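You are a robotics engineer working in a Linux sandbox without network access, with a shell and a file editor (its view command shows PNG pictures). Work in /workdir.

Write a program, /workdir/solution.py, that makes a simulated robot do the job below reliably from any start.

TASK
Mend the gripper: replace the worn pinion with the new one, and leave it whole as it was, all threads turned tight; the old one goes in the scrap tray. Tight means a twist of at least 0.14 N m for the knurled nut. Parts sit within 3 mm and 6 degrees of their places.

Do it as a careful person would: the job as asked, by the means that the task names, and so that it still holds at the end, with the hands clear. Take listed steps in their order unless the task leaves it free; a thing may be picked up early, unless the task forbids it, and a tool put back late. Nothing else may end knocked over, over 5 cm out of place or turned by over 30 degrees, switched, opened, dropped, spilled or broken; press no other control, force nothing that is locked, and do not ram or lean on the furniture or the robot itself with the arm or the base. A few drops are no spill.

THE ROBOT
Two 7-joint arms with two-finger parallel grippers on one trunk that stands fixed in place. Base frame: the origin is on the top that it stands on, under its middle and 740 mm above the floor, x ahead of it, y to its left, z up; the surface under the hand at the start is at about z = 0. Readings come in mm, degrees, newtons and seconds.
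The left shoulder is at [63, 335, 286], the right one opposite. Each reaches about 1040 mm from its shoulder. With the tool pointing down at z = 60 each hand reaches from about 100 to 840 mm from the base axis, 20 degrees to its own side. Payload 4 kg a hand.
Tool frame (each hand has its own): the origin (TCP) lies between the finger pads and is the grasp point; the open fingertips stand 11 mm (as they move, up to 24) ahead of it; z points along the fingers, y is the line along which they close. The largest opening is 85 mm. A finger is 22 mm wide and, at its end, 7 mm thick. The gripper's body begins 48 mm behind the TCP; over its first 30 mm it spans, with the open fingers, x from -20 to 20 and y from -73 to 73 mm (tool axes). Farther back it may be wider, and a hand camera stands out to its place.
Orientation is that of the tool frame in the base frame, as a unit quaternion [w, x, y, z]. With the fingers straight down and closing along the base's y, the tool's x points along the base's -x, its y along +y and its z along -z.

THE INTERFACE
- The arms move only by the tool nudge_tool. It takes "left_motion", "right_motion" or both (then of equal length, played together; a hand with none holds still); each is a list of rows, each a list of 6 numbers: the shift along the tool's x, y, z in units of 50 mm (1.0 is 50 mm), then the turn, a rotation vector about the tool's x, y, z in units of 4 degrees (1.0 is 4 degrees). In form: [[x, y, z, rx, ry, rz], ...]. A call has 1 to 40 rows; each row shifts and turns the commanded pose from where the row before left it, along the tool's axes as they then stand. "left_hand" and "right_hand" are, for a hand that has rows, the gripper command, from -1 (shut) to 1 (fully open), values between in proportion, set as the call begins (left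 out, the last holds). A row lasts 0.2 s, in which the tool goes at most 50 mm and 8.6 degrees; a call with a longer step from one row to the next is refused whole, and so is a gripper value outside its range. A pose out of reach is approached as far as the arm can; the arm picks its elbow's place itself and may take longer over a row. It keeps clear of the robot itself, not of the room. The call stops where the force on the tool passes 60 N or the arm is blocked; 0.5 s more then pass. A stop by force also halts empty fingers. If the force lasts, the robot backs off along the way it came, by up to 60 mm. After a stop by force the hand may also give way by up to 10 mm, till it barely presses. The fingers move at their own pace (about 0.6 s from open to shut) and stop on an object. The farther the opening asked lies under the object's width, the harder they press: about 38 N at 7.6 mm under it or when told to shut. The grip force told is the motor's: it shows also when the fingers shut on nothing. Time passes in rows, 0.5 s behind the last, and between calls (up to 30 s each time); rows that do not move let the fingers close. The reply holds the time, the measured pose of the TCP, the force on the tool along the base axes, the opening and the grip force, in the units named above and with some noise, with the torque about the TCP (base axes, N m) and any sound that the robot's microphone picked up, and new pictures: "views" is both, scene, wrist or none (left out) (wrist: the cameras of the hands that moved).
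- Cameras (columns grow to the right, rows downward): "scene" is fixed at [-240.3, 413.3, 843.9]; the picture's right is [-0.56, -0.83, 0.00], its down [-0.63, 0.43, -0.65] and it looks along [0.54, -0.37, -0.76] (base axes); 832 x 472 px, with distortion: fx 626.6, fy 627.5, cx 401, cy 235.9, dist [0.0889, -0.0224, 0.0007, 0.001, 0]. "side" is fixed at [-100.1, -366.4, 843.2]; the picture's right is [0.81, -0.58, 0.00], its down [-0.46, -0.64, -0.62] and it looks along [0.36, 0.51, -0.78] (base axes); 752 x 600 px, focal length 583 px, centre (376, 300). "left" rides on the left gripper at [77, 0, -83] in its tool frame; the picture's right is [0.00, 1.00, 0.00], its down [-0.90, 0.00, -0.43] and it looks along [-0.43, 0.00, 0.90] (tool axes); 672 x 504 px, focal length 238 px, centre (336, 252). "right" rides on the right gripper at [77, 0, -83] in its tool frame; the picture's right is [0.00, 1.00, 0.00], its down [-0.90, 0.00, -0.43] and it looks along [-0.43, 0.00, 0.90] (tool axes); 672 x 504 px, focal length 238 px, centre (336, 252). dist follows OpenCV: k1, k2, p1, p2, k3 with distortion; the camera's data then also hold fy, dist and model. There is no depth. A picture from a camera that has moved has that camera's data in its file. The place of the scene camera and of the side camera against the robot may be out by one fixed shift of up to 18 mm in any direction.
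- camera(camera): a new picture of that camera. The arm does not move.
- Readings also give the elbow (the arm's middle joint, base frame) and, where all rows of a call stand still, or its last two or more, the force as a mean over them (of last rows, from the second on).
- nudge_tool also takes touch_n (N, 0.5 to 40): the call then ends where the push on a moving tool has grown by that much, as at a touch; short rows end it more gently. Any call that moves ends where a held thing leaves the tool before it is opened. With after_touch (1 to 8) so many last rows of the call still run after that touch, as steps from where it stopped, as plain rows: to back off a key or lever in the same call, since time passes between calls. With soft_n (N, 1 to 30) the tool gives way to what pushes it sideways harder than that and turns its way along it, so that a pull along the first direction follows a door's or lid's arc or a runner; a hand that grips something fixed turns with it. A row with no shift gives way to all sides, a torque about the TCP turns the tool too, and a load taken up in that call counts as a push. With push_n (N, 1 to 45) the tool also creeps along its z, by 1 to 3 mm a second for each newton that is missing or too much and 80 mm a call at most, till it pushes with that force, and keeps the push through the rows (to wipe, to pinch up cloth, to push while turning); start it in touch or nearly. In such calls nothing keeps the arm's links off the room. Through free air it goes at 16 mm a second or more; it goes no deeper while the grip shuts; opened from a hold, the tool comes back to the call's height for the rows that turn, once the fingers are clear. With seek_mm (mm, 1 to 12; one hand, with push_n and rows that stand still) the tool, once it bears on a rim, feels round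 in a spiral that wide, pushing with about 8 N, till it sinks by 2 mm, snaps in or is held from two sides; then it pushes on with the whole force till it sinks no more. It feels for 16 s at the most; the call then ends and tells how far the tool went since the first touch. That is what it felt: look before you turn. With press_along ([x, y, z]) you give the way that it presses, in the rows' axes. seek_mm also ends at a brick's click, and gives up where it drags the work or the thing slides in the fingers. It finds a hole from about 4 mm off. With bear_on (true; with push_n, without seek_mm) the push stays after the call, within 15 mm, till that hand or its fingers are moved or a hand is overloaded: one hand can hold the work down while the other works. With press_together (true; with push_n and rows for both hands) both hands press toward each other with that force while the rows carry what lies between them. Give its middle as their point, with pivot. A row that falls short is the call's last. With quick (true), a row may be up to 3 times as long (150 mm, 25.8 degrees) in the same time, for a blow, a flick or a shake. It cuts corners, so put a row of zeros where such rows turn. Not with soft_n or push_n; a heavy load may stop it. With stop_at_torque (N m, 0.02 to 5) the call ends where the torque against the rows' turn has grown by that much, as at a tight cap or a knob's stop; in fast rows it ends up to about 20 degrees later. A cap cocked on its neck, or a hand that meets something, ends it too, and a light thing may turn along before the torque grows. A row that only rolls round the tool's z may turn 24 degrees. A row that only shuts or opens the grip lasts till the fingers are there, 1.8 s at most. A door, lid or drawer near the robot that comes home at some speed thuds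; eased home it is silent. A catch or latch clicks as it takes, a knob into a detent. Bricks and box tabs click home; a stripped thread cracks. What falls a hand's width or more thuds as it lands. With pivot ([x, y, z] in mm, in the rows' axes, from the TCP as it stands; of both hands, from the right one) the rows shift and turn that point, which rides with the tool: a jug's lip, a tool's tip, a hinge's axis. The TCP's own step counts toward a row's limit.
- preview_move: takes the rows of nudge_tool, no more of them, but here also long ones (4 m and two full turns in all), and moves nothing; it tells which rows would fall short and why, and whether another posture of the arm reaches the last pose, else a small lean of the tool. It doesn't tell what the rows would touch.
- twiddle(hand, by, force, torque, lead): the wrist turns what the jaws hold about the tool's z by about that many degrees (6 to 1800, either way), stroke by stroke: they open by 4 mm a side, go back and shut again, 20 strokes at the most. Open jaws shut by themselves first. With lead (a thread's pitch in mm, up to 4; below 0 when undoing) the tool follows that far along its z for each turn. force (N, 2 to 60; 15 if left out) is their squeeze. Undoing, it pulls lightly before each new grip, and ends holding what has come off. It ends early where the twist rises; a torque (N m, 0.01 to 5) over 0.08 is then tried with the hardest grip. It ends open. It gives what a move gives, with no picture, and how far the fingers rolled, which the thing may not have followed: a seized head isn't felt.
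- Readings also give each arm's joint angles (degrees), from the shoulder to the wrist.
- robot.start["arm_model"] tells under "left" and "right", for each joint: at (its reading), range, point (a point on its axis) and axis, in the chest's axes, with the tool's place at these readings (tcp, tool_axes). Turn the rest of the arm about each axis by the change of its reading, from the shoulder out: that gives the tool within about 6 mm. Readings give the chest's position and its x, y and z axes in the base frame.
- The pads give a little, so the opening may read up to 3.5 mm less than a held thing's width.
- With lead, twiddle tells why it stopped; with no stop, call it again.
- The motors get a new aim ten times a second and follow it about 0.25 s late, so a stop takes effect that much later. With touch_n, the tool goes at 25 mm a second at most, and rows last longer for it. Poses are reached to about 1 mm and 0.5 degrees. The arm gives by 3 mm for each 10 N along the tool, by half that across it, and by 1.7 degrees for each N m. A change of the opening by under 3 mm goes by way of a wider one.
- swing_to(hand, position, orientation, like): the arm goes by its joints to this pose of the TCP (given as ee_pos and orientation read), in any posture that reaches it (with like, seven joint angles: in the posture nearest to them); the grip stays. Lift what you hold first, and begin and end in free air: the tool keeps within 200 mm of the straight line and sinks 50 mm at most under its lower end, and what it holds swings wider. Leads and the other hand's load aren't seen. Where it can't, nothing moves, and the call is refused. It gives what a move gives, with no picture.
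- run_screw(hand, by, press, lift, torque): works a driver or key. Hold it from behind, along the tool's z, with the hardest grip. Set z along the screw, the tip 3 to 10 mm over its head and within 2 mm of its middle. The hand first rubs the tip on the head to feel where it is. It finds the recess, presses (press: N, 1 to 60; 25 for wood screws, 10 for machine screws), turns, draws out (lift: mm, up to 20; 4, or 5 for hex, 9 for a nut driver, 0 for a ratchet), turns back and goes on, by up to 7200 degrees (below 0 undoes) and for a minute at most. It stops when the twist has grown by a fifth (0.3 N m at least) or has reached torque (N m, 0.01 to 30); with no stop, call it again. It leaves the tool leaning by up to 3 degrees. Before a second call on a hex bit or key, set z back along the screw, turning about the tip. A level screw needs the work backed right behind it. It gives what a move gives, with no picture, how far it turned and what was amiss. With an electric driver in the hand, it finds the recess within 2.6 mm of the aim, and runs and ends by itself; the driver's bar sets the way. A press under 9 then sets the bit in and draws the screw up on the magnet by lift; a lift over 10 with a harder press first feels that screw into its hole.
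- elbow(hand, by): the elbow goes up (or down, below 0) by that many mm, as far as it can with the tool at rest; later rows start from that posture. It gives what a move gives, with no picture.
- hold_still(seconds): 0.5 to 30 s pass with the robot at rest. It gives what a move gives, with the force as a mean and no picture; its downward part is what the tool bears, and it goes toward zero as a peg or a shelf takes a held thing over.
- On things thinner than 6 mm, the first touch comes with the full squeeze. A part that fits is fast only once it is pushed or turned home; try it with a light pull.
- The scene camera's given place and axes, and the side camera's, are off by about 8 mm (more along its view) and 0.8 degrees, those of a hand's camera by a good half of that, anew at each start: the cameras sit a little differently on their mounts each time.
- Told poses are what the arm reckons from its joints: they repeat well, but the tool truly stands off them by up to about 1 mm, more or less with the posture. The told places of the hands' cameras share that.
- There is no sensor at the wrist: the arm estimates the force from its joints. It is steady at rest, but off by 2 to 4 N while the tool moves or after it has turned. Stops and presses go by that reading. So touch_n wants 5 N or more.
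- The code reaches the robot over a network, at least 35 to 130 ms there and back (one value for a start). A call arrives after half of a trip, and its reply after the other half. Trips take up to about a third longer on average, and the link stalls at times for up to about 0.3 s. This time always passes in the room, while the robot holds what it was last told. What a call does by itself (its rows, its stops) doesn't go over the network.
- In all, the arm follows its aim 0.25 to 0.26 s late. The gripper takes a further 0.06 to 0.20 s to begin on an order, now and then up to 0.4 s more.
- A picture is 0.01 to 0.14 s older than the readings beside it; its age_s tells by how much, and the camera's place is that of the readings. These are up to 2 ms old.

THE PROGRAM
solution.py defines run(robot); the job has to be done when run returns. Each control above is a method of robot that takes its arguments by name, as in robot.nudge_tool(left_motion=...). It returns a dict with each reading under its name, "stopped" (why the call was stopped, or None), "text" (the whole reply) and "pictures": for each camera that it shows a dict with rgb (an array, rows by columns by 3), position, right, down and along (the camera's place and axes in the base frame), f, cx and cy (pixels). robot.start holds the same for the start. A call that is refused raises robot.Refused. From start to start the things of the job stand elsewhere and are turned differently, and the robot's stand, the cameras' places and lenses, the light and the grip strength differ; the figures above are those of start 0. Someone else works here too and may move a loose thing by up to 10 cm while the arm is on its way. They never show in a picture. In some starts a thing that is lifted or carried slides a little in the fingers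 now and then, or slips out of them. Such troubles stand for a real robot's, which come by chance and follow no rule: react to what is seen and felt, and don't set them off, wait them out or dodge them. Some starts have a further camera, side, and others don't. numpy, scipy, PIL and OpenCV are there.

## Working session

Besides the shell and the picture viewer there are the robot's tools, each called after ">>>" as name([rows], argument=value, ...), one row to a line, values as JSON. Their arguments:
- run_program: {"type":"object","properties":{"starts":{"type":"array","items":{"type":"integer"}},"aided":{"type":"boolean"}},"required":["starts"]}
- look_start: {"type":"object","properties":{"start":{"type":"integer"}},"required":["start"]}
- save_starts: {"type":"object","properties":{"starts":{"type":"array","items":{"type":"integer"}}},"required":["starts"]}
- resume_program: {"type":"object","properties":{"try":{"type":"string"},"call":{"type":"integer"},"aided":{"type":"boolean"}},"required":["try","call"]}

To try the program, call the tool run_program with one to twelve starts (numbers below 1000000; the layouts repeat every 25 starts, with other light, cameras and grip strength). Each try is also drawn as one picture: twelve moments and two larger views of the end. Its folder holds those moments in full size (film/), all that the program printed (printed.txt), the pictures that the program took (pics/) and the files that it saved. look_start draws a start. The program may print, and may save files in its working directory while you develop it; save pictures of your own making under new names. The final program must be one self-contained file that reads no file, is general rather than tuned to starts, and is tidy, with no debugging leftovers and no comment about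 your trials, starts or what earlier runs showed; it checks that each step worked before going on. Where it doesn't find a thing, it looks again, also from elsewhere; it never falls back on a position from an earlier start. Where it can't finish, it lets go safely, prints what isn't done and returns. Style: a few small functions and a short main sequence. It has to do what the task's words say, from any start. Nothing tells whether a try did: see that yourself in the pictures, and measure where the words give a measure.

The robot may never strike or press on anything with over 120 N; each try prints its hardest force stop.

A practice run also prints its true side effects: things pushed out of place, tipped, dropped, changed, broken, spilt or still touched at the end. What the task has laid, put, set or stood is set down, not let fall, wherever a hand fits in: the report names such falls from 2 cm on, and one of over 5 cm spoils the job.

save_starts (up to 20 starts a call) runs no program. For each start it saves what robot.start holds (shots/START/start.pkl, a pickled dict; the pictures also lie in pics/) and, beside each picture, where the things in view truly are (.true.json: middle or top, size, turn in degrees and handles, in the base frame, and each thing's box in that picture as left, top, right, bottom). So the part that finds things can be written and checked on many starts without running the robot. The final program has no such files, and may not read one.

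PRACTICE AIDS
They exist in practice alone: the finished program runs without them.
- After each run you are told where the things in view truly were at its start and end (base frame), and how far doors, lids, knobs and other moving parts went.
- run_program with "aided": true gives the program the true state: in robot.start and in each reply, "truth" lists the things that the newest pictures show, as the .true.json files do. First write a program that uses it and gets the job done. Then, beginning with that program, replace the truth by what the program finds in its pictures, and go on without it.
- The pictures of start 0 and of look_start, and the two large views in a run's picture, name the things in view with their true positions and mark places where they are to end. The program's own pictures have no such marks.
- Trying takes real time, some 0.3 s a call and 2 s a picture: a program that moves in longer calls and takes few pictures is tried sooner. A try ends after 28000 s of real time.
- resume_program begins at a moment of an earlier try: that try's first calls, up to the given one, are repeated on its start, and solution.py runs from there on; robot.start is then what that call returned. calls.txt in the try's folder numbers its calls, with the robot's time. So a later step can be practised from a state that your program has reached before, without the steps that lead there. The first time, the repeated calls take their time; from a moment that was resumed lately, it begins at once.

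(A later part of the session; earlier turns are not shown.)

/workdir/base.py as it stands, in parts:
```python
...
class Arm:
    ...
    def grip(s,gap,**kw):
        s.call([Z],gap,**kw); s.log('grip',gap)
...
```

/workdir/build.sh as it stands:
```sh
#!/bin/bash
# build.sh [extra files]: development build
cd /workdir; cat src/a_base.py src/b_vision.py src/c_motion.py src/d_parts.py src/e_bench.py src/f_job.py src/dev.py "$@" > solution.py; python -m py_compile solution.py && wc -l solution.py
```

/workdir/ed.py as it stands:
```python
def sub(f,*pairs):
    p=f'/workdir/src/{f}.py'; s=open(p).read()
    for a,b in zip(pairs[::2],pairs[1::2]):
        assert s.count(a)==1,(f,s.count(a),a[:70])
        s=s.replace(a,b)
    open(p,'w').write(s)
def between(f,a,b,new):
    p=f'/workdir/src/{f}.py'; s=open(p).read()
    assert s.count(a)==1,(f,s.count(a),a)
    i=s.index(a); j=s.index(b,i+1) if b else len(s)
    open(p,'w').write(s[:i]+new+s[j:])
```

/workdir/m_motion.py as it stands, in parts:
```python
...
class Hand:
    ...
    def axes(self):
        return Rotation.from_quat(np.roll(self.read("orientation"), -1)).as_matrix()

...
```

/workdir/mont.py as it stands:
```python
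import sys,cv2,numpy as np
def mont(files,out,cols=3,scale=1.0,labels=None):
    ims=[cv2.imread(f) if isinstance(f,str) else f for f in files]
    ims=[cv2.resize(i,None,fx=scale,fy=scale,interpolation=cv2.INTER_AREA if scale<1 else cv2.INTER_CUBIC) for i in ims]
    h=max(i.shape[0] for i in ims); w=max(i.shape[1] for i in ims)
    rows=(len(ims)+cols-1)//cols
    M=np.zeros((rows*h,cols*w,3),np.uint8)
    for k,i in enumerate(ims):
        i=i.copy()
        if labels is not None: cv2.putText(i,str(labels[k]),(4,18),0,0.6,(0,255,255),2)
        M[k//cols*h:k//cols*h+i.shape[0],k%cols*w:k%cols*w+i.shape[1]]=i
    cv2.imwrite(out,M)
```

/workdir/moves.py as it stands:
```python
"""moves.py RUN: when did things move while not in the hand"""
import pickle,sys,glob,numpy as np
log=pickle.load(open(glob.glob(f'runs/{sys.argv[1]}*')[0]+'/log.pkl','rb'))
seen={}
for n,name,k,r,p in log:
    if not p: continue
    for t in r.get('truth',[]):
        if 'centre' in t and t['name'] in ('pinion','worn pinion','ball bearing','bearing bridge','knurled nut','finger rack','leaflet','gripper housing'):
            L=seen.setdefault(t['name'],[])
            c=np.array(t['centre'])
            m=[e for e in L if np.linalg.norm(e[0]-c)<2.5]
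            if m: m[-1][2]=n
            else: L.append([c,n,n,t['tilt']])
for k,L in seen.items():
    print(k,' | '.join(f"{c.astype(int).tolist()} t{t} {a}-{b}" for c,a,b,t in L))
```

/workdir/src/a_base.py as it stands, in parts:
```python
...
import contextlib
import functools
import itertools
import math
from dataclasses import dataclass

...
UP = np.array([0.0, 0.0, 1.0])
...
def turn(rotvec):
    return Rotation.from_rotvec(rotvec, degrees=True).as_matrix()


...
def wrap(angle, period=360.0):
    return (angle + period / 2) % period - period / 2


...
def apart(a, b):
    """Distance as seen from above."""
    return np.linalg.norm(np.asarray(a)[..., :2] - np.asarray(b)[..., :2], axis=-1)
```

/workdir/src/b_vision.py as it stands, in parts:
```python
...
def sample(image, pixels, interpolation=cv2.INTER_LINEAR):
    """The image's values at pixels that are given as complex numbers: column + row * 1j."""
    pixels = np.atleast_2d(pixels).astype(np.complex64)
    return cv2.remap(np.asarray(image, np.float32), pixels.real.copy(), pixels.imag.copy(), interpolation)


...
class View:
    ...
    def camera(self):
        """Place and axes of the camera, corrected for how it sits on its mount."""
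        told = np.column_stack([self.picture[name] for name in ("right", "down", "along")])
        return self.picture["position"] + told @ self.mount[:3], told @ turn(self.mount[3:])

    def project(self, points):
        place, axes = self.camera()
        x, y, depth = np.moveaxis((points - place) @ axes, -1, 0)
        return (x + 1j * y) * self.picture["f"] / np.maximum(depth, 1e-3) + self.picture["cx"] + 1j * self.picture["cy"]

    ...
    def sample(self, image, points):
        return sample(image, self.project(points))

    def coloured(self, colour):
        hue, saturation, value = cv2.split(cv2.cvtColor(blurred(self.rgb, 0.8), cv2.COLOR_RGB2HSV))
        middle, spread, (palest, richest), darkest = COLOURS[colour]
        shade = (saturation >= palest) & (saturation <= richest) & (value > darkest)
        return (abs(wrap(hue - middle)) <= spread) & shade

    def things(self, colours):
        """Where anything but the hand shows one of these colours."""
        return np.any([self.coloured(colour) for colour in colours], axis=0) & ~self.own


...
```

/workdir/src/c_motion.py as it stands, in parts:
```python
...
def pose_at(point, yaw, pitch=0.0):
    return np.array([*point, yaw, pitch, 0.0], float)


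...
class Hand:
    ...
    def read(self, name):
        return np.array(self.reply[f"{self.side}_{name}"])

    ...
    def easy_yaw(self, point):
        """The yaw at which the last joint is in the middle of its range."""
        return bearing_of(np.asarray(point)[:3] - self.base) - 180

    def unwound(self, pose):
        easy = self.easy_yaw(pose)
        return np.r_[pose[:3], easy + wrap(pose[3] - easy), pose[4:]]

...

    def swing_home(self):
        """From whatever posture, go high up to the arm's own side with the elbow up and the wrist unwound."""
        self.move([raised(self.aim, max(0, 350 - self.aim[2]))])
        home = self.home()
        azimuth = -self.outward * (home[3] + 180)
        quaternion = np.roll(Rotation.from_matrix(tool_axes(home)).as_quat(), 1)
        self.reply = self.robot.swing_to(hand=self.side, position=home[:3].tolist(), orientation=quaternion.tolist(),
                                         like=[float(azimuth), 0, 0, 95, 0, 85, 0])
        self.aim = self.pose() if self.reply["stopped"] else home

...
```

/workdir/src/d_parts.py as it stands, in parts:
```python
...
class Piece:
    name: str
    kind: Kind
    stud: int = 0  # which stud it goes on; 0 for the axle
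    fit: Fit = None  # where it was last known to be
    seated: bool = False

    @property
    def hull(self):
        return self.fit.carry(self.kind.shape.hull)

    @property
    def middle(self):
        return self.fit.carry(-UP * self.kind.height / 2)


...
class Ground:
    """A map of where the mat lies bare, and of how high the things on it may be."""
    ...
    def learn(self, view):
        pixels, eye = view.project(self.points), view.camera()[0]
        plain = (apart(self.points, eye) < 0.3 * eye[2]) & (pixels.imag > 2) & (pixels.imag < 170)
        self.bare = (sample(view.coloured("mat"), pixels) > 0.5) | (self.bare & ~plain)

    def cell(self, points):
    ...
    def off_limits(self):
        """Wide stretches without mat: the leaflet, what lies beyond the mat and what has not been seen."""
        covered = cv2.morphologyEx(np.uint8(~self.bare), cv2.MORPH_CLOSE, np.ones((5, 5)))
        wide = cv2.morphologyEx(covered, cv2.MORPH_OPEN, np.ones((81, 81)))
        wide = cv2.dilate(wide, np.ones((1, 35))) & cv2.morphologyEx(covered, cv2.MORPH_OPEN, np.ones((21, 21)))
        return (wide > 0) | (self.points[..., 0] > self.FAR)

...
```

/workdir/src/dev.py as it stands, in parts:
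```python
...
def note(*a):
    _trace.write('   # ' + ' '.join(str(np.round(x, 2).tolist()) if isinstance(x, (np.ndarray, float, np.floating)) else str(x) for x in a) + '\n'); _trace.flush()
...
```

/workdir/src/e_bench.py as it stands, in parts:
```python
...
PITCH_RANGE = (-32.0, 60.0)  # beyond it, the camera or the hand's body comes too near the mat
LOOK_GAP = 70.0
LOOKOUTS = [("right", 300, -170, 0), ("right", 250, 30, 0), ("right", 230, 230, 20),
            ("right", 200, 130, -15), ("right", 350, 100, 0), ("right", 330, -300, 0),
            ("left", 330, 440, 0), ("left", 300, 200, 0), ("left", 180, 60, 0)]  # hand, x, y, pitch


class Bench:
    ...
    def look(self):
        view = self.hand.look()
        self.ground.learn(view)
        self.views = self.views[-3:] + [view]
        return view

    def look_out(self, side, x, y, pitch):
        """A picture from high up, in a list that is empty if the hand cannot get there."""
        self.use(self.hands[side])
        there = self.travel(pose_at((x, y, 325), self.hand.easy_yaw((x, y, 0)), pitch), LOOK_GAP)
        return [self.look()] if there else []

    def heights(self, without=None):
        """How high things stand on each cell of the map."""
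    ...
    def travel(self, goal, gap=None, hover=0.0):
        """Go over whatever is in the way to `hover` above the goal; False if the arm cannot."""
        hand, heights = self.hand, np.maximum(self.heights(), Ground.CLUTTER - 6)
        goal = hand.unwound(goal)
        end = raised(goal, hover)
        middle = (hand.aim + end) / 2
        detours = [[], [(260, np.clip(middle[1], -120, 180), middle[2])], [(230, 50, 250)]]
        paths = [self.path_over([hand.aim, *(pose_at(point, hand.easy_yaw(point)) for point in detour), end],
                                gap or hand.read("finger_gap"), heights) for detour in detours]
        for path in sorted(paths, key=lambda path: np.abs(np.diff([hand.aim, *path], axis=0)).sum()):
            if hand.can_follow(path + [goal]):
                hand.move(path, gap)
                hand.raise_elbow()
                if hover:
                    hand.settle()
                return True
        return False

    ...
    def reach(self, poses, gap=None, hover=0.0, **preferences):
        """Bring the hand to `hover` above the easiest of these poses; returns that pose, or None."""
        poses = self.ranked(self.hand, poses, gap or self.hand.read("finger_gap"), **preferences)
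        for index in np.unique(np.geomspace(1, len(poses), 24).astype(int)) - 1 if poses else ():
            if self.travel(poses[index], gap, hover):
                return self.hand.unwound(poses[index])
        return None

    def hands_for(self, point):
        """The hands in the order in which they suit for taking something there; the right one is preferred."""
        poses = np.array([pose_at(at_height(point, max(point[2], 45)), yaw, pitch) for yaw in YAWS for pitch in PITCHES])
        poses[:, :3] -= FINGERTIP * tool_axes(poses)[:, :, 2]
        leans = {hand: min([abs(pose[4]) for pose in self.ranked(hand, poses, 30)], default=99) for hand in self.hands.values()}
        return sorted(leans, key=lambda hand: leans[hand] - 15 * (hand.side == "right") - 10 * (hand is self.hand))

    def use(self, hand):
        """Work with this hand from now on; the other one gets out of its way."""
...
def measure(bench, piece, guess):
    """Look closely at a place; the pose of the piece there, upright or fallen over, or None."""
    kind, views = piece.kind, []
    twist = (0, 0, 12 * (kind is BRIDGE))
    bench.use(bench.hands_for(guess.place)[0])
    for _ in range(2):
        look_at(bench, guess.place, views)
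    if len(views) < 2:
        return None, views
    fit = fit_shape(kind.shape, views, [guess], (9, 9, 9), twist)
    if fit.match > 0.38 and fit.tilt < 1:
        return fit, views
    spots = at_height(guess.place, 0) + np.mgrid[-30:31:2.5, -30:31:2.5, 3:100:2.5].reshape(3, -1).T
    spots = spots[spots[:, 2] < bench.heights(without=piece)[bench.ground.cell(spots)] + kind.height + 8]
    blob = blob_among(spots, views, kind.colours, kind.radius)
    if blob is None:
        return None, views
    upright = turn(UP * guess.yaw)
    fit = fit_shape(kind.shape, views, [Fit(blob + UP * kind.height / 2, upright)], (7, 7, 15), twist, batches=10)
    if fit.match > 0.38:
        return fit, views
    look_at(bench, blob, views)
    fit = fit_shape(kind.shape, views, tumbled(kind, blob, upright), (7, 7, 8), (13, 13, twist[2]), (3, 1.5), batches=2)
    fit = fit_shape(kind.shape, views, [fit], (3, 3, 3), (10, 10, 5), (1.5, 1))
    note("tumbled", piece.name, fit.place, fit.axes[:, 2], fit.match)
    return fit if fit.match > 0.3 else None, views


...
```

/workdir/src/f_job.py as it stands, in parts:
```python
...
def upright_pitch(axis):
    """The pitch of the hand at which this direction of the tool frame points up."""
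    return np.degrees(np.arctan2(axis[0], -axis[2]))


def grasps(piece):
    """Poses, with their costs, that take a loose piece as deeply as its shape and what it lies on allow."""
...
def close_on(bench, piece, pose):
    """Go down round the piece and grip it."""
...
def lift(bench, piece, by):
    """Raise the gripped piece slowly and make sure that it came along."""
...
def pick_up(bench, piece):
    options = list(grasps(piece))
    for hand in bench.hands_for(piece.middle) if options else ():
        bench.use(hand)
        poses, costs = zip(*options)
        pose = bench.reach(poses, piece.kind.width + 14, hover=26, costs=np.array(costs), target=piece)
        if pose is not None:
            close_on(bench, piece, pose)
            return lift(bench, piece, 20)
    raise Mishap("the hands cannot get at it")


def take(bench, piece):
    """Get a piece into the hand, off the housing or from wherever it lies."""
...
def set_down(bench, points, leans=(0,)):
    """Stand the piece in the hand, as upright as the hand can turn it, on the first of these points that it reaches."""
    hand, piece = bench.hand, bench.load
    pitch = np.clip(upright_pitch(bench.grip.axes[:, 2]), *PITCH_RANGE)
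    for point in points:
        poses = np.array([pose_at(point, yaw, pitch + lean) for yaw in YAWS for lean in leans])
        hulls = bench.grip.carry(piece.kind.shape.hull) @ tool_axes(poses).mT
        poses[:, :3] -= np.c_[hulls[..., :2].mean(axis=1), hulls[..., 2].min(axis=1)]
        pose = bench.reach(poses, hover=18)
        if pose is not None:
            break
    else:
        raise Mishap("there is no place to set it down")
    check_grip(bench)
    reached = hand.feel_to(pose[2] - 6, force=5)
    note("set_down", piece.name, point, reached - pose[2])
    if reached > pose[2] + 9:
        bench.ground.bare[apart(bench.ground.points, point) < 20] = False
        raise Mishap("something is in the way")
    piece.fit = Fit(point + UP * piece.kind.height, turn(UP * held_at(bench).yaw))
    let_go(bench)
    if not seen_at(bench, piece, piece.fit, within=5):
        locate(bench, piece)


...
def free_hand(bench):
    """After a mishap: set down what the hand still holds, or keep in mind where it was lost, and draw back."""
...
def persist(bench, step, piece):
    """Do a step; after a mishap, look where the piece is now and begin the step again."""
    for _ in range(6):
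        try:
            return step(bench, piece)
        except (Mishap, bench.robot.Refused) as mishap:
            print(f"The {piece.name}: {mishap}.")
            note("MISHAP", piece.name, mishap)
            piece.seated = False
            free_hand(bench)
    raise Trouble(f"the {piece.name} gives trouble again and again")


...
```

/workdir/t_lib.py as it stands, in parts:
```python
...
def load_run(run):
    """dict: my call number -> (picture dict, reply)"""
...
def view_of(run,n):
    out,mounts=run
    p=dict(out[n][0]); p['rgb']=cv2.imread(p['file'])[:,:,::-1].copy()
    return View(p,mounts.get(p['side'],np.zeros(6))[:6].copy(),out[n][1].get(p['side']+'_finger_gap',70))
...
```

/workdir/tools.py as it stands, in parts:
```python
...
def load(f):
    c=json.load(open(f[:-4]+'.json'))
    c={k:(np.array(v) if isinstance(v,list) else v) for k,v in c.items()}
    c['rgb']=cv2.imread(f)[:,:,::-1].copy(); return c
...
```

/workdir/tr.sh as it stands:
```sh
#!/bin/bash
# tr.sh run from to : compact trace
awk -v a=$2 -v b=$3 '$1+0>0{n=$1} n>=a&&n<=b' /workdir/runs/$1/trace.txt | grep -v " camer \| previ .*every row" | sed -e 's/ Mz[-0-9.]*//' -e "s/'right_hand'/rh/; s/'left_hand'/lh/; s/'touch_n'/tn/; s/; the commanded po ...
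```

```bash
cd /workdir && J=1 W=200 ./tr.sh 017_start9 216 227 | cut -c1-170; python - <<'EOF'
import pickle,numpy as np
log=pickle.load(open('runs/017_start9/log.pkl','rb'))
for n,name,k,r,p in log:
    if n in (219,220): print(n,name,np.round(k['right_motion'],2).tolist())
EOF
python moves.py 017_start6; python moves.py 017_start0;python moves.py 017_start3
```

```text
216 r1 {rh: -0.39} t401.7 [166.2,45.7,62.5] [-135.5,0.0,-0.1] F[-2.3,1.2,3.2] g25.5/0.0 J[64,34,-14,116,14,32,-43]
217 r4  t403.1 [166.5,45.9,108.0] [-135.5,0.0,-0.1] F[0.7,0.3,0.0] g25.5/0.1 J[62,28,-16,113,12,40,-41]
   # seen_at new pinion [166.12, 45.61, 48.0] [0.19, 0.13, 0.0] 0.35 TRUE [166.0, 46.0, 37.0] yaw 79.0 tilt 0
220 r11 {rh: 0.65} t406.5 [295.8,153.4,62.3] [-119.9,-0.1,-0.1] F[0.6,-0.2,1.9] g69.9/0.0 J[53,48,-18,85,17,50,-17]
223 r9 {rh: 0.65} t409.6 [295.4,153.4,62.0] [0.6,-0.0,0.3] F[-0.4,-2.2,2.5] g69.9/0.0 J[35,61,-59,84,55,66,77]
   # locate bearing [296.0, 152.0, 7.0] [295.75, 152.17, 6.33] 5.0 0.0 0.4 TRUE [296.0, 152.0, 4.0] yaw -84.0 tilt 0
226 r18 {rh: -0.15} t414.5 [295.3,153.5,50.9] [-119.6,-0.0,-0.2] F[-0.8,0.1,0.8] g36.1/0.0 J[46,52,-32,85,32,52,-28]
227 elbow r0 {'by': 24.96} t416.2 [295.6,153.2,50.9] [-119.6,0.1,-0.1] F[0.5,0.8,1.3] g36.1/0.1 J[57,48,-12,86,12,48,-13]
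219 preview_move [[0.0, 0.0, -0.11, 0.0, 0.0, 0.0], [0.67, 0.06, 0.0, 0.0, 0.0, -0.79], [0.67, 0.09, 0.0, 0.0, 0.0, -0.79], [0.66, 0.13, 0.66, 0.0, 0.0, -0.79], [0.65, 0.17, 0.18, 0.0, 0.0, -0.79], [0.64, 0.2, 0.08, 0.0, 0.0, -0.79], [0.0, 0.0, 0.1, 0.0, 0.0, 0.0]]
220 nudge_tool [[0.0, 0.0, -0.11, 0.0, 0.0, 0.0], [0.0, 0.0, 0.0, 0.0, 0.0, 0.0], [0.67, 0.06, 0.0, 0.0, 0.0, -0.79], [0.67, 0.09, 0.0, 0.0, 0.0, -0.79], [0.33, 0.06, 0.33, 0.0, 0.0, -0.39], [0.33, 0.07, 0.33, 0.0, 0.0, -0.39], [0.65, 0.17, 0.18, 0.0, 0.0, -0.79], [0.64, 0.2, 0.08, 0.0, 0.0, -0.79], [0.0, 0.0, 0.0, 0.0, 0.0, 0.0], [0.0, 0.0, 0.1, 0.0, 0.0, 0.0], [0.0, 0.0, 0.0, 0.0, 0.0, 0.0]]
gripper housing [225, 49, 34] t0 7-368
finger rack [223, 37, 52] t0 7-368 | [227, 60, 52] t0 7-368
pinion [57, 242, 11] t0 7-203 | [156, -60, 11] t0 219-232 | [224, 47, 73] t0 243-243 | [225, 48, 37] t0 247-368
bearing bridge [225, 49, 61] t0 7-368 | [308, 213, 9] t0 166-289 | [318, 277, 9] t0 293-303 | [282, 186, 9] t0 318-331 | [225, 49, 82] t0 342-342
knurled nut [191, 34, 73] t0 7-46 | [259, 64, 73] t0 7-100 | [310, 118, 15] t0 100-356 | [167, 172, 15] t0 154-368 | [190, 33, 90] t0 368-368
worn pinion [225, 49, 37] t0 7-182 | [212, -155, 15] t0 195-368
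leaflet [474, 37, 133] t0 7-368
ball bearing [225, 49, 52] t0 166-342 | [284, -74, 4] t0 179-254 | [225, 48, 65] t0 265-265
gripper housing [216, 82, 34] t0 7-454
finger rack [217, 71, 52] t0 7-454 | [214, 94, 52] t0 7-454
pinion [31, 81, 11] t0 7-206 | [120, 180, 11] t0 222-228 | [128, 181, 12] t116 241-253 | [233, -54, 11] t0 265-277 | [216, 82, 72] t0 287-287 | [215, 82, 37] t0 291-454
bearing bridge [216, 82, 61] t0 7-454 | [313, -59, 9] t0 168-326 | [215, 82, 82] t0 336-336
knurled nut [188, 58, 73] t0 7-454 | [244, 107, 73] t0 7-454 | [292, 159, 15] t0 101-346 | [173, -30, 15] t0 154-403 | [188, 58, 89] t0 355-355 | [244, 107, 89] t0 412-412
worn pinion [216, 82, 37] t0 7-184 | [213, -157, 15] t0 197-454
leaflet [466, 99, 133] t0 7-454
ball bearing [216, 82, 52] t0 168-336 | [247, 207, 4] t0 181-306 | [216, 82, 65] t0 316-316
gripper housing [170, 81, 34] t0 7-393
finger rack [168, 70, 52] t0 7-393 | [172, 93, 52] t0 7-393
pinion [211, 454, 11] t0 7-45 | [259, 146, 11] t0 57-213 | [170, 80, 73] t0 223-223 | [170, 81, 37] t0 227-393
bearing bridge [170, 81, 61] t0 7-393 | [335, -203, 9] t0 178-262 | [170, 82, 82] t0 272-272
knurled nut [136, 67, 73] t0 7-393 | [204, 96, 73] t0 7-393 | [231, -42, 15] t0 110-282 | [232, 205, 15] t0 165-340 | [137, 67, 90] t0 292-292 | [204, 96, 90] t0 351-351
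worn pinion [170, 81, 37] t0 7-194 | [212, -157, 15] t0 207-393
leaflet [431, 104, 133] t0 7-393
ball bearing [286, -76, 4] t0 191-242 | [170, 81, 66] t0 252-252 | [170, 81, 52] t0 256-256
```

```bash
cd /workdir && cat > t_ground.py <<'EOF'
from t_lib import *
ims=[]
def learn(self, view):
    pixels, eye = view.project(self.points), view.camera()[0]
    mat = ndimage.binary_opening(view.coloured("mat") & ~view.own, iterations=1)
    plain = (apart(self.points, eye) < 0.3 * eye[2]) & (pixels.imag > 2) & (pixels.imag < 170)
    self.bare = (sample(mat, pixels) > 0.5) | (self.bare & ~plain)
for name in sys.argv[1:]:
    run=load_run(name)
    g=Ground(); k=0
    for n in run[0]:
        if abs(run[0][n][0]['position'][2]-408)<30: learn(g,view_of(run,n)); k+=1
    h=g.heights()
    im=np.dstack([np.clip(h,0,255),g.bare*120,g.off_limits()*120]).astype(np.uint8)[::-1,::-1].copy()
    for x in range(0,601,100):
        r=int((620-x)/2); cv2.line(im,(0,r),(1240,r),(90,90,90),1)
    for y in range(-500,601,100):
        c=int((680-y)/2); cv2.line(im,(c,0),(c,780),(90,90,90),1)
    cv2.putText(im,f'{name} {k}',(5,380),0,0.6,(255,255,255),1)
    ims.append(im)
while len(ims)%3: ims.append(ims[0]*0)
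cv2.imwrite('v/g.png',np.vstack([np.hstack(ims[i:i+3]) for i in range(0,len(ims),3)]))
EOF
ls runs | tail -32 | tr '\n' ' '; python t_ground.py 017_start9 017_start6 017_start0 017_start3 014_start4 014_start8 014_start10 014_start12 011_start7
```

```text
009_start15 009_start6 009_start7 010_start7 011_start0 011_start15 011_start3 011_start7 012_start7 013_start7 014_start0 014_start1 014_start10 014_start12 014_start15 014_start2 014_start3 014_start4 014_start5 014_start6 014_start8 014_start9 015_start33 015_start4 016_start33 016_start4 016_start61 016_start87 017_start0 017_start3 017_start6 017_start9 
```

View /workdir/v/g.png

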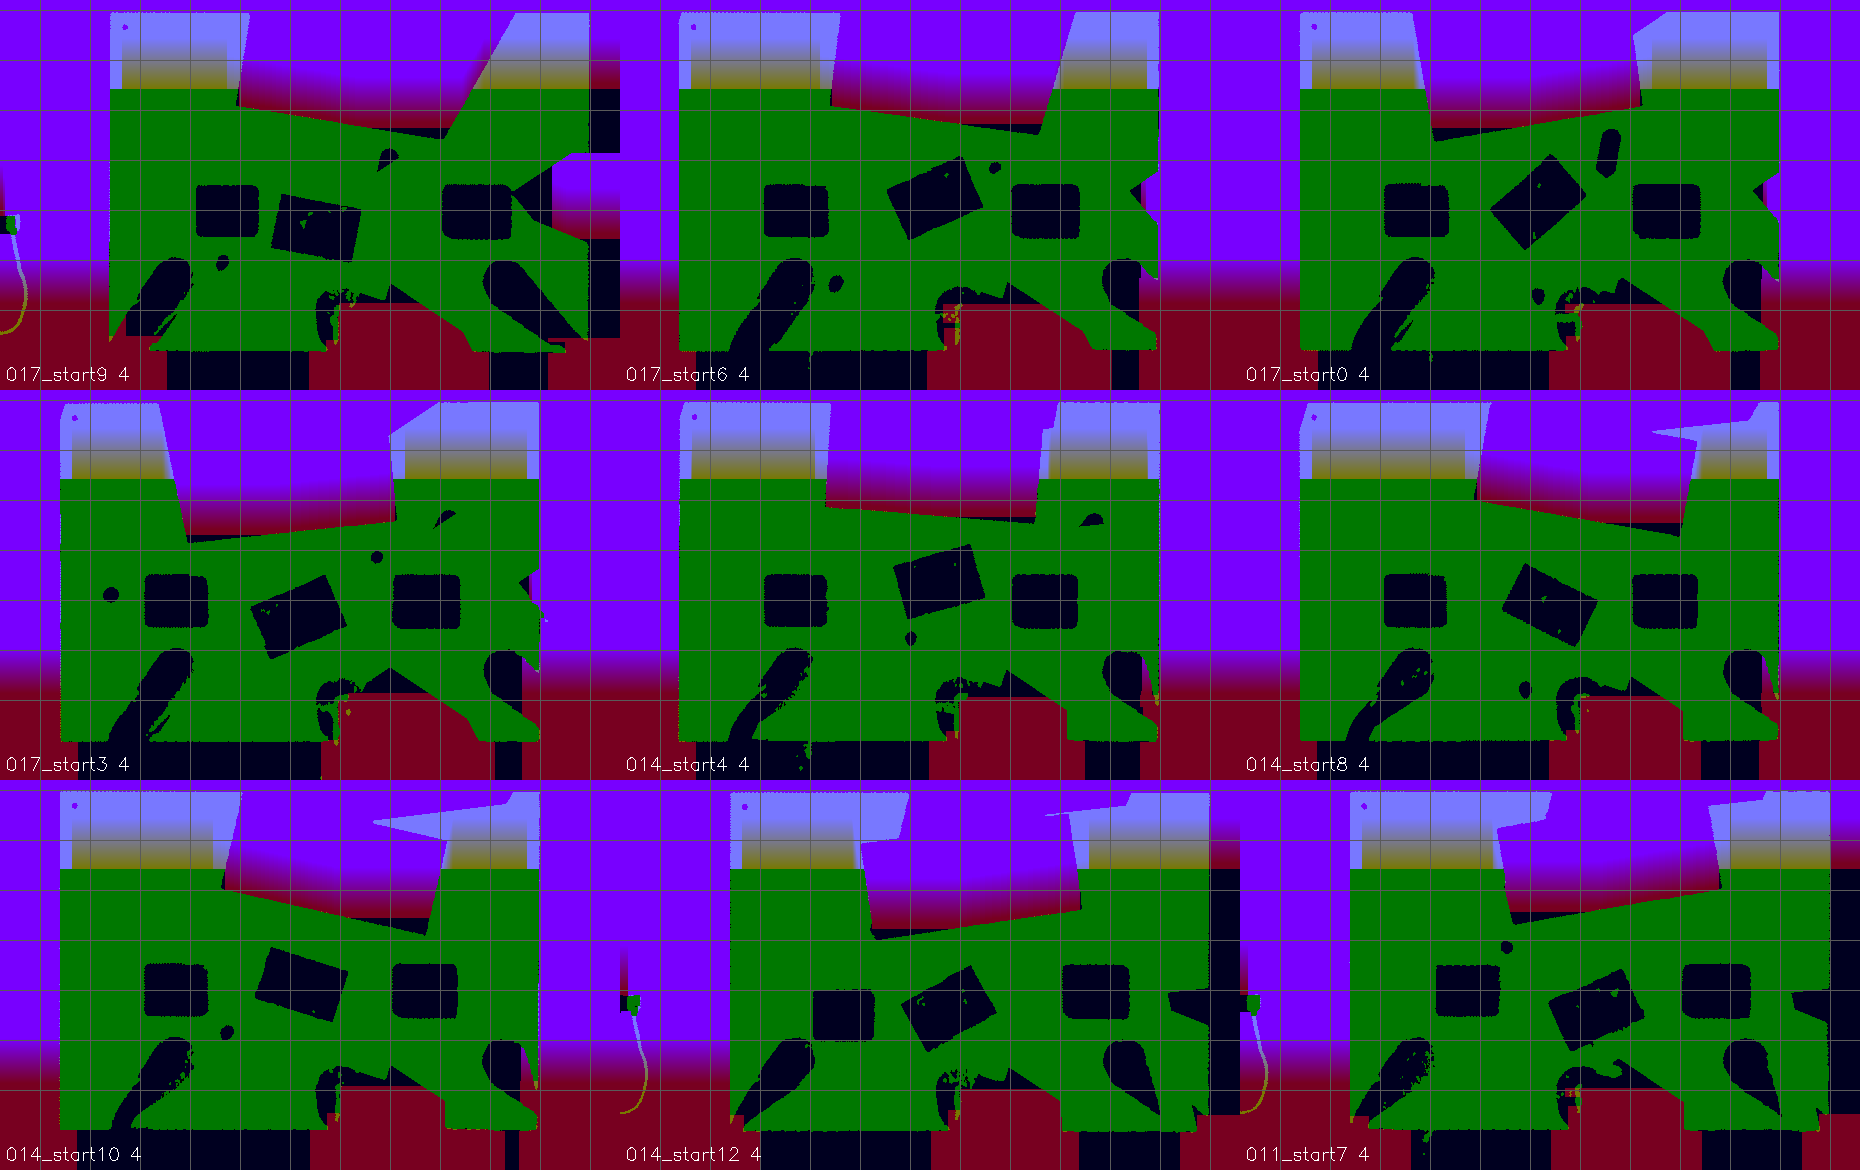

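```bash
cd /workdir && python - <<'EOF'
from ed import *
sub('a_base','import functools\n','','from dataclasses import dataclass','from dataclasses import dataclass, field')
sub('d_parts','''        self.bare = (sample(view.coloured("mat"), pixels) > 0.5) | (self.bare & ~plain)
''','''        mat = ndimage.binary_opening(view.things(["mat"]))
        self.bare = (sample(mat, pixels) > 0.5) | (self.bare & ~plain)
''','np.ones((1, 35))) & cv2.morphologyEx(covered, cv2.MORPH_OPEN, np.ones((21, 21)))','np.ones((35, 35))) & cv2.morphologyEx(covered, cv2.MORPH_OPEN, np.ones((21, 21)))',
'''    seated: bool = False
''','''    seated: bool = False
    misses: list = field(default_factory=list)  # grasps that did not get it
''')
sub('c_motion','''    def swing_home(self):
''','''    def is_flipped(self):
        """Whether a lean has bent the wrist through to its other side, where it cannot roll as planned."""
        twist, bend = self.read("joint angles")[4:6]
        return abs(twist) > 100 or bend < 0

    def swing_home(self):
''')
sub('e_bench','''LOOKOUTS = [("right", 300, -170, 0), ("right", 250, 30, 0), ("right", 230, 230, 20),
            ("right", 200, 130, -15), ("right", 350, 100, 0), ("right", 330, -300, 0),
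            ("left", 330, 440, 0), ("left", 300, 200, 0), ("left", 180, 60, 0)]  # hand, x, y, pitch
''','''LOOKOUTS = [  # hand, x, y, turn of the wrist, pitch
    ("right", 300, -170, 0, 0), ("right", 250, 30, 0, 0), ("right", 230, 230, 0, 20), ("right", 220, -100, -80, 0),
    ("right", 200, 130, 0, -15), ("right", 350, 100, 0, 0), ("right", 330, -300, 0, 0),
    ("left", 330, 440, 0, 0), ("left", 300, 200, 0, 0), ("left", 180, 60, 0, 0)]
''','''        view = self.hand.look()
        self.ground.learn(view)
        self.views = self.views[-3:] + [view]
        return view

    def look_out(self, side, x, y, pitch):
        """A picture from high up, in a list that is empty if the hand cannot get there."""
        self.use(self.hands[side])
        there = self.travel(pose_at((x, y, 325), self.hand.easy_yaw((x, y, 0)), pitch), LOOK_GAP)
        return [self.look()] if there else []
''','''        self.views = self.views[-3:] + [self.hand.look()]
        return self.views[-1]

    def look_out(self, side, x, y, roll, pitch):
        """Add a picture from high up to the map; returns it in a list that is empty if the hand cannot get there."""
        self.use(self.hands[side])
        if not self.travel(pose_at((x, y, 325), self.hand.easy_yaw((x, y, 0)) + roll, pitch), LOOK_GAP):
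            return []
        self.ground.learn(self.look())
        return self.views[-1:]
''','''        goal = hand.unwound(goal)
        end =''','''        if hand.is_flipped() and not self.load:
            hand.swing_home()
        goal = hand.unwound(goal)
        end =''','''    return fit if fit.match > 0.3 else None, views''','''    if fit.tilt < 7:
        fit.axes = turn(UP * fit.yaw)
    return fit if fit.match > 0.3 else None, views''','''    if fit.match > 0.38 and fit.tilt < 1:
''','''    note("upright", piece.name, fit.place, fit.tilt, fit.match)
    if fit.match > 0.38 and fit.tilt < 1:
''')
sub('f_job','''    options = list(grasps(piece))
    for hand in bench.hands_for(piece.middle) if options else ():
        bench.use(hand)
        poses, costs = zip(*options)
        pose = bench.reach(poses, piece.kind.width + 14, hover=26, costs=np.array(costs), target=piece)
        if pose is not None:
            close_on(bench, piece, pose)
            return lift(bench, piece, 20)
''','''    options = list(grasps(piece))
    poses = [pose for pose, _ in options]
    costs = np.array([cost + 20 * sum(np.abs(wrap(pose - miss)).max() < 25 for miss in piece.misses) for pose, cost in options])
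    for hand in bench.hands_for(piece.middle) if options else ():
        bench.use(hand)
        pose = bench.reach(poses, piece.kind.width + 14, hover=26, costs=costs, target=piece)
        if pose is not None:
            piece.misses.append(pose)
            close_on(bench, piece, pose)
            piece.misses.clear()
            return lift(bench, piece, 20)
''','''    """Stand the piece in the hand, as upright as the hand can turn it, on the first of these points that it reaches."""
    hand, piece = bench.hand, bench.load
    pitch = np.clip(upright_pitch(bench.grip.axes[:, 2]), *PITCH_RANGE)
''','''    """Set the piece in the hand on the first of these points that it reaches: upright or, failing that, on its side."""
    hand, piece = bench.hand, bench.load
    pitches = wrap(upright_pitch(bench.grip.axes[:, 2]) + np.array([0, -90, 90]))
    strains = np.abs(pitches - np.clip(pitches, *PITCH_RANGE)) - [12, 0, 0]
    pitch = np.clip(pitches[strains.argmin()], *PITCH_RANGE)
''','''            piece.seated = False
            free_hand(bench)
''','''            piece.seated = False
            with contextlib.suppress(Mishap, bench.robot.Refused):
                free_hand(bench)
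''')
EOF
./build.sh; grep -h "seen_at" runs/017_start*/trace.txt | sed -e 's/.*seen_at //; s/\[[^]]*\]//g; s/TRUE.*//' | sort | awk '{k=$1" "($2~/^[0-9]/?"":$2); a[k]=a[k]" "$NF} END{for(k in a) print k,a[k]}'
```

```text
1291 solution.py
new pinion  0.08 0.22 0.25 0.28 0.32 0.34 0.35 0.39 0.42 0.44 0.47 0.57
first nut  0.26 0.28 0.29 0.33 0.45 0.46 0.49 0.63 0.66 0.72 0.78
worn pinion  0.6 0.63 0.68 0.72
second nut  0.26 0.39 0.51 0.52 0.6 0.65 0.68 0.7
bridge   0.38 0.4 0.41 0.41 0.42 0.42 0.44 0.45 0.58 0.6 0.61 0.61
bearing   0.32 0.32 0.35 0.37 0.39 0.4 0.41 0.41 0.41 0.42 0.48 0.52
```

>>> run_program(starts=[6,1,2,5,11,13,14,15,16], aided=true)

```text
start 6: the program ran to its end; ended at 2329 s after 1967 calls; force stops 0; side effects: none; picture: runs/018_start6/film.png
truly, at the start (base frame, mm): gripper housing middle [225.0, 49.0, 34.0], turned -66.0 degrees; finger rack middle [223.0, 37.0, 52.0], turned -66.0 degrees; finger rack middle [227.0, 60.0, 52.0], turned 114.0 degrees; pinion middle [57.0, 242.0, 11.0], turned 130.0 degrees; bearing bridge middle [225.0, 49.0, 61.0], turned -66.0 degrees; knurled nut middle [191.0, 34.0, 73.0], turned -66.0 degrees; knurled nut middle [259.0, 64.0, 73.0], turned -66.0 degrees; worn pinion middle [225.0, 49.0, 37.0], turned -66.0 degrees; scrap tray top [200.0, -170.0, 4.0], turned 90.0 degrees; leaflet middle [474.0, 37.0, 133.0], turned -98.0 degrees; scrap tray middle [200.0, -170.0, 8.0], turned -90.0 degrees; spares dish middle [200.0, 320.0, 8.0], turned -90.0 degrees
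truly, at the end (base frame, mm): gripper housing middle [225.0, 49.0, 34.0], turned -66.0 degrees; finger rack middle [223.0, 37.0, 52.0], turned -66.0 degrees; finger rack middle [227.0, 60.0, 52.0], turned 114.0 degrees; pinion middle [225.0, 49.0, 37.0], turned 111.0 degrees; bearing bridge middle [225.0, 49.0, 61.0], turned -66.0 degrees; knurled nut middle [318.0, 103.0, 11.0], turned 167.0 degrees; knurled nut middle [167.0, 171.0, 15.0], turned -123.0 degrees; worn pinion middle [213.0, -157.0, 15.0], turned -114.0 degrees; scrap tray top [200.0, -170.0, 4.0], turned 90.0 degrees; spares dish middle [200.0, 320.0, 8.0], turned -90.0 degrees
The first nut: something is in the way.
The first nut: the right hand did not get where it was sent.
The first nut: the fingers did not close on it.
The first nut: the hands cannot get at it.
The first nut: the right hand did not get where it was sent.
The first nut: the hands cannot get at it.
Stopped, because the first nut gives trouble again and again. Not done: screw on the first nut, screw on the second nut.
real 3773 sim 2329.3 calls 1967 MB 249

start 1: the program ran to its end; ended at 5118 s after 4148 calls; force stops 0; side effects: none; picture: runs/018_start1/film.png
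truly, at the start (base frame, mm): gripper housing middle [162.0, 69.0, 34.0], turned -97.0 degrees; finger rack middle [154.0, 60.0, 52.0], turned -97.0 degrees; finger rack middle [170.0, 78.0, 52.0], turned 83.0 degrees; pinion middle [284.0, 13.0, 11.0], turned 133.0 degrees; bearing bridge middle [162.0, 69.0, 61.0], turned -97.0 degrees; knurled nut middle [125.0, 73.0, 73.0], turned -97.0 degrees; knurled nut middle [199.0, 64.0, 73.0], turned -97.0 degrees; worn pinion middle [162.0, 69.0, 37.0], turned -97.0 degrees; scrap tray top [200.0, -170.0, 4.0], turned 90.0 degrees; leaflet middle [430.0, 1.0, 133.0], turned -89.0 degrees; scrap tray middle [200.0, -170.0, 8.0], turned -90.0 degrees; spares dish middle [200.0, 320.0, 8.0], turned -90.0 degrees
truly, at the end (base frame, mm): gripper housing middle [162.0, 69.0, 34.0], turned -97.0 degrees; finger rack middle [154.0, 59.0, 52.0], turned -97.0 degrees; finger rack middle [170.0, 78.0, 52.0], turned 83.0 degrees; pinion middle [162.0, 69.0, 37.0], turned 115.0 degrees; bearing bridge middle [162.0, 68.0, 61.0], turned -97.0 degrees; knurled nut middle [125.0, 73.0, 73.0], turned 154.0 degrees; knurled nut middle [256.0, 40.0, 10.0], turned 177.0 degrees; worn pinion middle [212.0, -157.0, 15.0], turned -102.0 degrees; scrap tray top [200.0, -170.0, 4.0], turned 90.0 degrees; spares dish middle [200.0, 320.0, 8.0], turned -90.0 degrees
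The second nut: the right hand did not get where it was sent.
The second nut: the right hand did not get where it was sent.
The second nut: the right hand did not get where it was sent.
The second nut: the right hand did not get where it was sent.
The second nut: the right hand did not get where it was sent.
Stopped, because an arm cannot get out of the other one's way. Not done: screw on the second nut.
real 9195 sim 5117.6 calls 4148 MB 284

start 2: the program ran to its end; ended at 718 s after 369 calls; force stops 0; side effects: none; picture: runs/018_start2/film.png
truly, at the start (base frame, mm): gripper housing middle [245.0, 78.0, 34.0], turned -99.0 degrees; finger rack middle [237.0, 70.0, 52.0], turned -99.0 degrees; finger rack middle [253.0, 87.0, 52.0], turned 82.0 degrees; pinion middle [103.0, 35.0, 11.0], turned 48.0 degrees; bearing bridge middle [245.0, 78.0, 61.0], turned -99.0 degrees; knurled nut middle [208.0, 84.0, 73.0], turned -99.0 degrees; knurled nut middle [281.0, 73.0, 73.0], turned -99.0 degrees; worn pinion middle [245.0, 78.0, 37.0], turned -99.0 degrees; scrap tray top [200.0, -170.0, 4.0], turned 90.0 degrees; leaflet middle [459.0, 138.0, 133.0], turned -89.0 degrees; spares dish middle [200.0, 320.0, 8.0], turned -90.0 degrees; scrap tray middle [200.0, -170.0, 8.0], turned -90.0 degrees
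truly, at the end (base frame, mm): gripper housing middle [245.0, 78.0, 34.0], turned -99.0 degrees; finger rack middle [237.0, 69.0, 52.0], turned -98.0 degrees; finger rack middle [253.0, 87.0, 52.0], turned 82.0 degrees; pinion middle [245.0, 78.0, 37.0], turned 52.0 degrees; bearing bridge middle [246.0, 79.0, 61.0], turned -99.0 degrees; knurled nut middle [208.0, 84.0, 73.0], turned 162.0 degrees; knurled nut middle [282.0, 73.0, 73.0], turned 163.0 degrees; worn pinion middle [213.0, -158.0, 15.0], turned -112.0 degrees; scrap tray top [200.0, -170.0, 4.0], turned 90.0 degrees; spares dish middle [200.0, 320.0, 8.0], turned -90.0 degrees; leaflet middle [459.0, 138.0, 133.0], turned -89.0 degrees
real 876 sim 717.7 calls 369 MB 206

start 5: the program ran to its end; ended at 731 s after 374 calls; force stops 0; side effects: none; picture: runs/018_start5/film.png
truly, at the start (base frame, mm): gripper housing middle [156.0, 67.0, 34.0], turned -101.0 degrees; finger rack middle [148.0, 59.0, 52.0], turned -101.0 degrees; finger rack middle [164.0, 76.0, 52.0], turned 79.0 degrees; pinion middle [201.0, 208.0, 11.0], turned 6.0 degrees; bearing bridge middle [156.0, 67.0, 61.0], turned -101.0 degrees; knurled nut middle [120.0, 74.0, 73.0], turned -101.0 degrees; knurled nut middle [192.0, 60.0, 73.0], turned -101.0 degrees; worn pinion middle [156.0, 67.0, 37.0], turned -101.0 degrees; scrap tray top [200.0, -170.0, 4.0], turned 90.0 degrees; leaflet middle [435.0, 100.0, 133.0], turned -90.0 degrees; scrap tray middle [200.0, -170.0, 8.0], turned -90.0 degrees
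truly, at the end (base frame, mm): gripper housing middle [156.0, 67.0, 34.0], turned -102.0 degrees; finger rack middle [148.0, 58.0, 52.0], turned -102.0 degrees; finger rack middle [165.0, 75.0, 52.0], turned 79.0 degrees; pinion middle [156.0, 67.0, 37.0], turned -13.0 degrees; bearing bridge middle [156.0, 67.0, 61.0], turned -102.0 degrees; knurled nut middle [120.0, 74.0, 73.0], turned 158.0 degrees; knurled nut middle [192.0, 59.0, 73.0], turned 158.0 degrees; worn pinion middle [214.0, -157.0, 15.0], turned -102.0 degrees; scrap tray top [200.0, -170.0, 4.0], turned 90.0 degrees; spares dish middle [200.0, 320.0, 8.0], turned -90.0 degrees
real 890 sim 731.1 calls 374 MB 223

start 11: the program ran to its end; ended at 140 s after 111 calls; force stops 0; side effects: none; picture: runs/018_start11/film.png
truly, at the start (base frame, mm): gripper housing middle [198.0, -13.0, 34.0], turned -94.0 degrees; finger rack middle [190.0, -22.0, 52.0], turned -94.0 degrees; finger rack middle [205.0, -3.0, 52.0], turned 86.0 degrees; pinion middle [77.0, 57.0, 11.0], turned -145.0 degrees; bearing bridge middle [197.0, -13.0, 61.0], turned -94.0 degrees; knurled nut middle [161.0, -10.0, 73.0], turned -94.0 degrees; knurled nut middle [234.0, -16.0, 73.0], turned -94.0 degrees; worn pinion middle [197.0, -13.0, 37.0], turned -94.0 degrees; scrap tray top [200.0, -270.0, 4.0], turned 90.0 degrees; leaflet middle [382.0, -157.0, 133.0], turned -92.0 degrees; scrap tray middle [200.0, -270.0, 8.0], turned -90.0 degrees; spares dish middle [200.0, 220.0, 8.0], turned -90.0 degrees
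truly, at the end (base frame, mm): gripper housing middle [198.0, -13.0, 34.0], turned -94.0 degrees; finger rack middle [190.0, -22.0, 52.0], turned -94.0 degrees; finger rack middle [205.0, -3.0, 52.0], turned 86.0 degrees; pinion middle [77.0, 57.0, 11.0], turned -145.0 degrees; bearing bridge middle [197.0, -13.0, 61.0], turned -94.0 degrees; knurled nut middle [161.0, -10.0, 73.0], turned -94.0 degrees; knurled nut middle [234.0, -16.0, 73.0], turned -94.0 degrees; worn pinion middle [197.0, -13.0, 37.0], turned -94.0 degrees; scrap tray top [200.0, -270.0, 4.0], turned 90.0 degrees; leaflet middle [382.0, -157.0, 133.0], turned -92.0 degrees; scrap tray middle [200.0, -270.0, 8.0], turned -90.0 degrees; spares dish middle [200.0, 220.0, 8.0], turned -90.0 degrees
Stopped, because the new pinion was not found. Not done: fetch the new pinion, take off the first nut, take off the second nut, take off the bridge, take off the bearing, scrap the worn pinion, fit in the new pinion, fit in the bearing, fit in the bridge, screw on the first nut, screw on the second nut.
real 150 sim 140.1 calls 111 MB 226

start 13: the program ran to its end; ended at 112 s after 104 calls; force stops 0; side effects: none; picture: runs/018_start13/film.png
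truly, at the start (base frame, mm): gripper housing middle [202.0, 81.0, 34.0], turned -98.0 degrees; finger rack middle [194.0, 72.0, 52.0], turned -98.0 degrees; finger rack middle [210.0, 90.0, 52.0], turned 82.0 degrees; pinion middle [65.0, 60.0, 11.0], turned 6.0 degrees; bearing bridge middle [202.0, 81.0, 61.0], turned -98.0 degrees; knurled nut middle [166.0, 86.0, 73.0], turned -98.0 degrees; knurled nut middle [239.0, 76.0, 73.0], turned -98.0 degrees; worn pinion middle [202.0, 81.0, 37.0], turned -98.0 degrees; scrap tray top [200.0, -170.0, 4.0], turned 90.0 degrees; leaflet middle [454.0, 85.0, 133.0], turned -98.0 degrees; scrap tray middle [200.0, -170.0, 8.0], turned -90.0 degrees; spares dish middle [200.0, 320.0, 8.0], turned -90.0 degrees
truly, at the end (base frame, mm): gripper housing middle [202.0, 81.0, 34.0], turned -98.0 degrees; finger rack middle [194.0, 72.0, 52.0], turned -98.0 degrees; finger rack middle [210.0, 90.0, 52.0], turned 82.0 degrees; pinion middle [65.0, 60.0, 11.0], turned 6.0 degrees; bearing bridge middle [202.0, 81.0, 61.0], turned -98.0 degrees; knurled nut middle [166.0, 86.0, 73.0], turned -98.0 degrees; knurled nut middle [239.0, 76.0, 73.0], turned -98.0 degrees; worn pinion middle [202.0, 81.0, 37.0], turned -98.0 degrees; scrap tray top [200.0, -170.0, 4.0], turned 90.0 degrees; spares dish middle [200.0, 320.0, 8.0], turned -90.0 degrees
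Stopped, because the new pinion was not found. Not done: fetch the new pinion, take off the first nut, take off the second nut, take off the bridge, take off the bearing, scrap the worn pinion, fit in the new pinion, fit in the bearing, fit in the bridge, screw on the first nut, screw on the second nut.
real 132 sim 111.9 calls 104 MB 226

start 14: the program ran to its end; ended at 755 s after 384 calls; force stops 0; side effects: none; picture: runs/018_start14/film.png
truly, at the start (base frame, mm): gripper housing middle [188.0, 32.0, 34.0], turned -85.0 degrees; finger rack middle [182.0, 22.0, 52.0], turned -85.0 degrees; finger rack middle [193.0, 43.0, 52.0], turned 95.0 degrees; pinion middle [72.0, 129.0, 11.0], turned -49.0 degrees; bearing bridge middle [187.0, 32.0, 61.0], turned -85.0 degrees; knurled nut middle [151.0, 29.0, 73.0], turned -85.0 degrees; knurled nut middle [224.0, 36.0, 73.0], turned -85.0 degrees; worn pinion middle [187.0, 32.0, 37.0], turned -85.0 degrees; scrap tray top [200.0, -170.0, 4.0], turned 90.0 degrees; leaflet middle [428.0, 109.0, 133.0], turned -96.0 degrees; scrap tray middle [200.0, -170.0, 8.0], turned -90.0 degrees; spares dish middle [200.0, 320.0, 8.0], turned -90.0 degrees
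truly, at the end (base frame, mm): gripper housing middle [188.0, 32.0, 34.0], turned -85.0 degrees; finger rack middle [182.0, 21.0, 52.0], turned -85.0 degrees; finger rack middle [193.0, 42.0, 52.0], turned 95.0 degrees; pinion middle [187.0, 32.0, 37.0], turned -86.0 degrees; bearing bridge middle [188.0, 32.0, 61.0], turned -85.0 degrees; knurled nut middle [151.0, 28.0, 73.0], turned 173.0 degrees; knurled nut middle [224.0, 35.0, 73.0], turned 169.0 degrees; worn pinion middle [213.0, -156.0, 15.0], turned -113.0 degrees; scrap tray top [200.0, -170.0, 4.0], turned 90.0 degrees; spares dish middle [200.0, 320.0, 8.0], turned -90.0 degrees
The new pinion: it is no longer in the fingers.
real 971 sim 755.2 calls 384 MB 206

start 15: the program ran to its end; ended at 743 s after 373 calls; force stops 0; side effects: none; picture: runs/018_start15/film.png
truly, at the start (base frame, mm): gripper housing middle [136.0, 39.0, 34.0], turned -103.0 degrees; finger rack middle [127.0, 31.0, 52.0], turned -103.0 degrees; finger rack middle [144.0, 47.0, 52.0], turned 77.0 degrees; pinion middle [295.0, 101.0, 11.0], turned -74.0 degrees; bearing bridge middle [136.0, 39.0, 61.0], turned -103.0 degrees; knurled nut middle [100.0, 47.0, 73.0], turned -103.0 degrees; knurled nut middle [172.0, 31.0, 73.0], turned -103.0 degrees; worn pinion middle [136.0, 39.0, 37.0], turned -103.0 degrees; scrap tray top [200.0, -170.0, 4.0], turned 90.0 degrees; leaflet middle [465.0, 31.0, 133.0], turned -92.0 degrees; scrap tray middle [200.0, -170.0, 8.0], turned -90.0 degrees; spares dish middle [200.0, 320.0, 8.0], turned -90.0 degrees
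truly, at the end (base frame, mm): gripper housing middle [136.0, 39.0, 34.0], turned -103.0 degrees; finger rack middle [127.0, 31.0, 52.0], turned -103.0 degrees; finger rack middle [145.0, 47.0, 52.0], turned 77.0 degrees; pinion middle [136.0, 39.0, 37.0], turned -12.0 degrees; bearing bridge middle [135.0, 39.0, 61.0], turned -102.0 degrees; knurled nut middle [100.0, 47.0, 73.0], turned -150.0 degrees; knurled nut middle [172.0, 31.0, 73.0], turned 156.0 degrees; worn pinion middle [213.0, -156.0, 15.0], turned -168.0 degrees; scrap tray top [200.0, -170.0, 4.0], turned 90.0 degrees; spares dish middle [200.0, 320.0, 8.0], turned -90.0 degrees
real 932 sim 743.4 calls 373 MB 206

start 16: the program ran to its end; ended at 907 s after 442 calls; force stops 0; side effects: none; picture: runs/018_start16/film.png
truly, at the start (base frame, mm): gripper housing middle [190.0, 61.0, 34.0], turned -99.0 degrees; finger rack middle [182.0, 53.0, 52.0], turned -99.0 degrees; finger rack middle [198.0, 70.0, 52.0], turned 81.0 degrees; pinion middle [324.0, 412.0, 11.0], turned 106.0 degrees; bearing bridge middle [190.0, 62.0, 61.0], turned -99.0 degrees; knurled nut middle [154.0, 67.0, 73.0], turned -99.0 degrees; knurled nut middle [227.0, 56.0, 73.0], turned -99.0 degrees; scrap tray top [200.0, -170.0, 4.0], turned 90.0 degrees; leaflet middle [414.0, 122.0, 133.0], turned -97.0 degrees; scrap tray middle [200.0, -170.0, 8.0], turned -90.0 degrees; spares dish middle [200.0, 320.0, 8.0], turned -90.0 degrees
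truly, at the end (base frame, mm): gripper housing middle [190.0, 61.0, 34.0], turned -99.0 degrees; finger rack middle [182.0, 52.0, 52.0], turned -99.0 degrees; finger rack middle [198.0, 70.0, 52.0], turned 81.0 degrees; pinion middle [190.0, 61.0, 37.0], turned -129.0 degrees; bearing bridge middle [191.0, 61.0, 61.0], turned -99.0 degrees; knurled nut middle [154.0, 67.0, 73.0], turned 159.0 degrees; knurled nut middle [227.0, 55.0, 73.0], turned 166.0 degrees; worn pinion middle [215.0, -155.0, 15.0], turned -102.0 degrees; scrap tray top [200.0, -170.0, 4.0], turned 90.0 degrees; spares dish middle [199.0, 320.0, 8.0], turned -90.0 degrees; leaflet middle [414.0, 122.0, 133.0], turned -97.0 degrees
The new pinion: it slipped out of the fingers.
real 1078 sim 907.1 calls 442 MB 206
```

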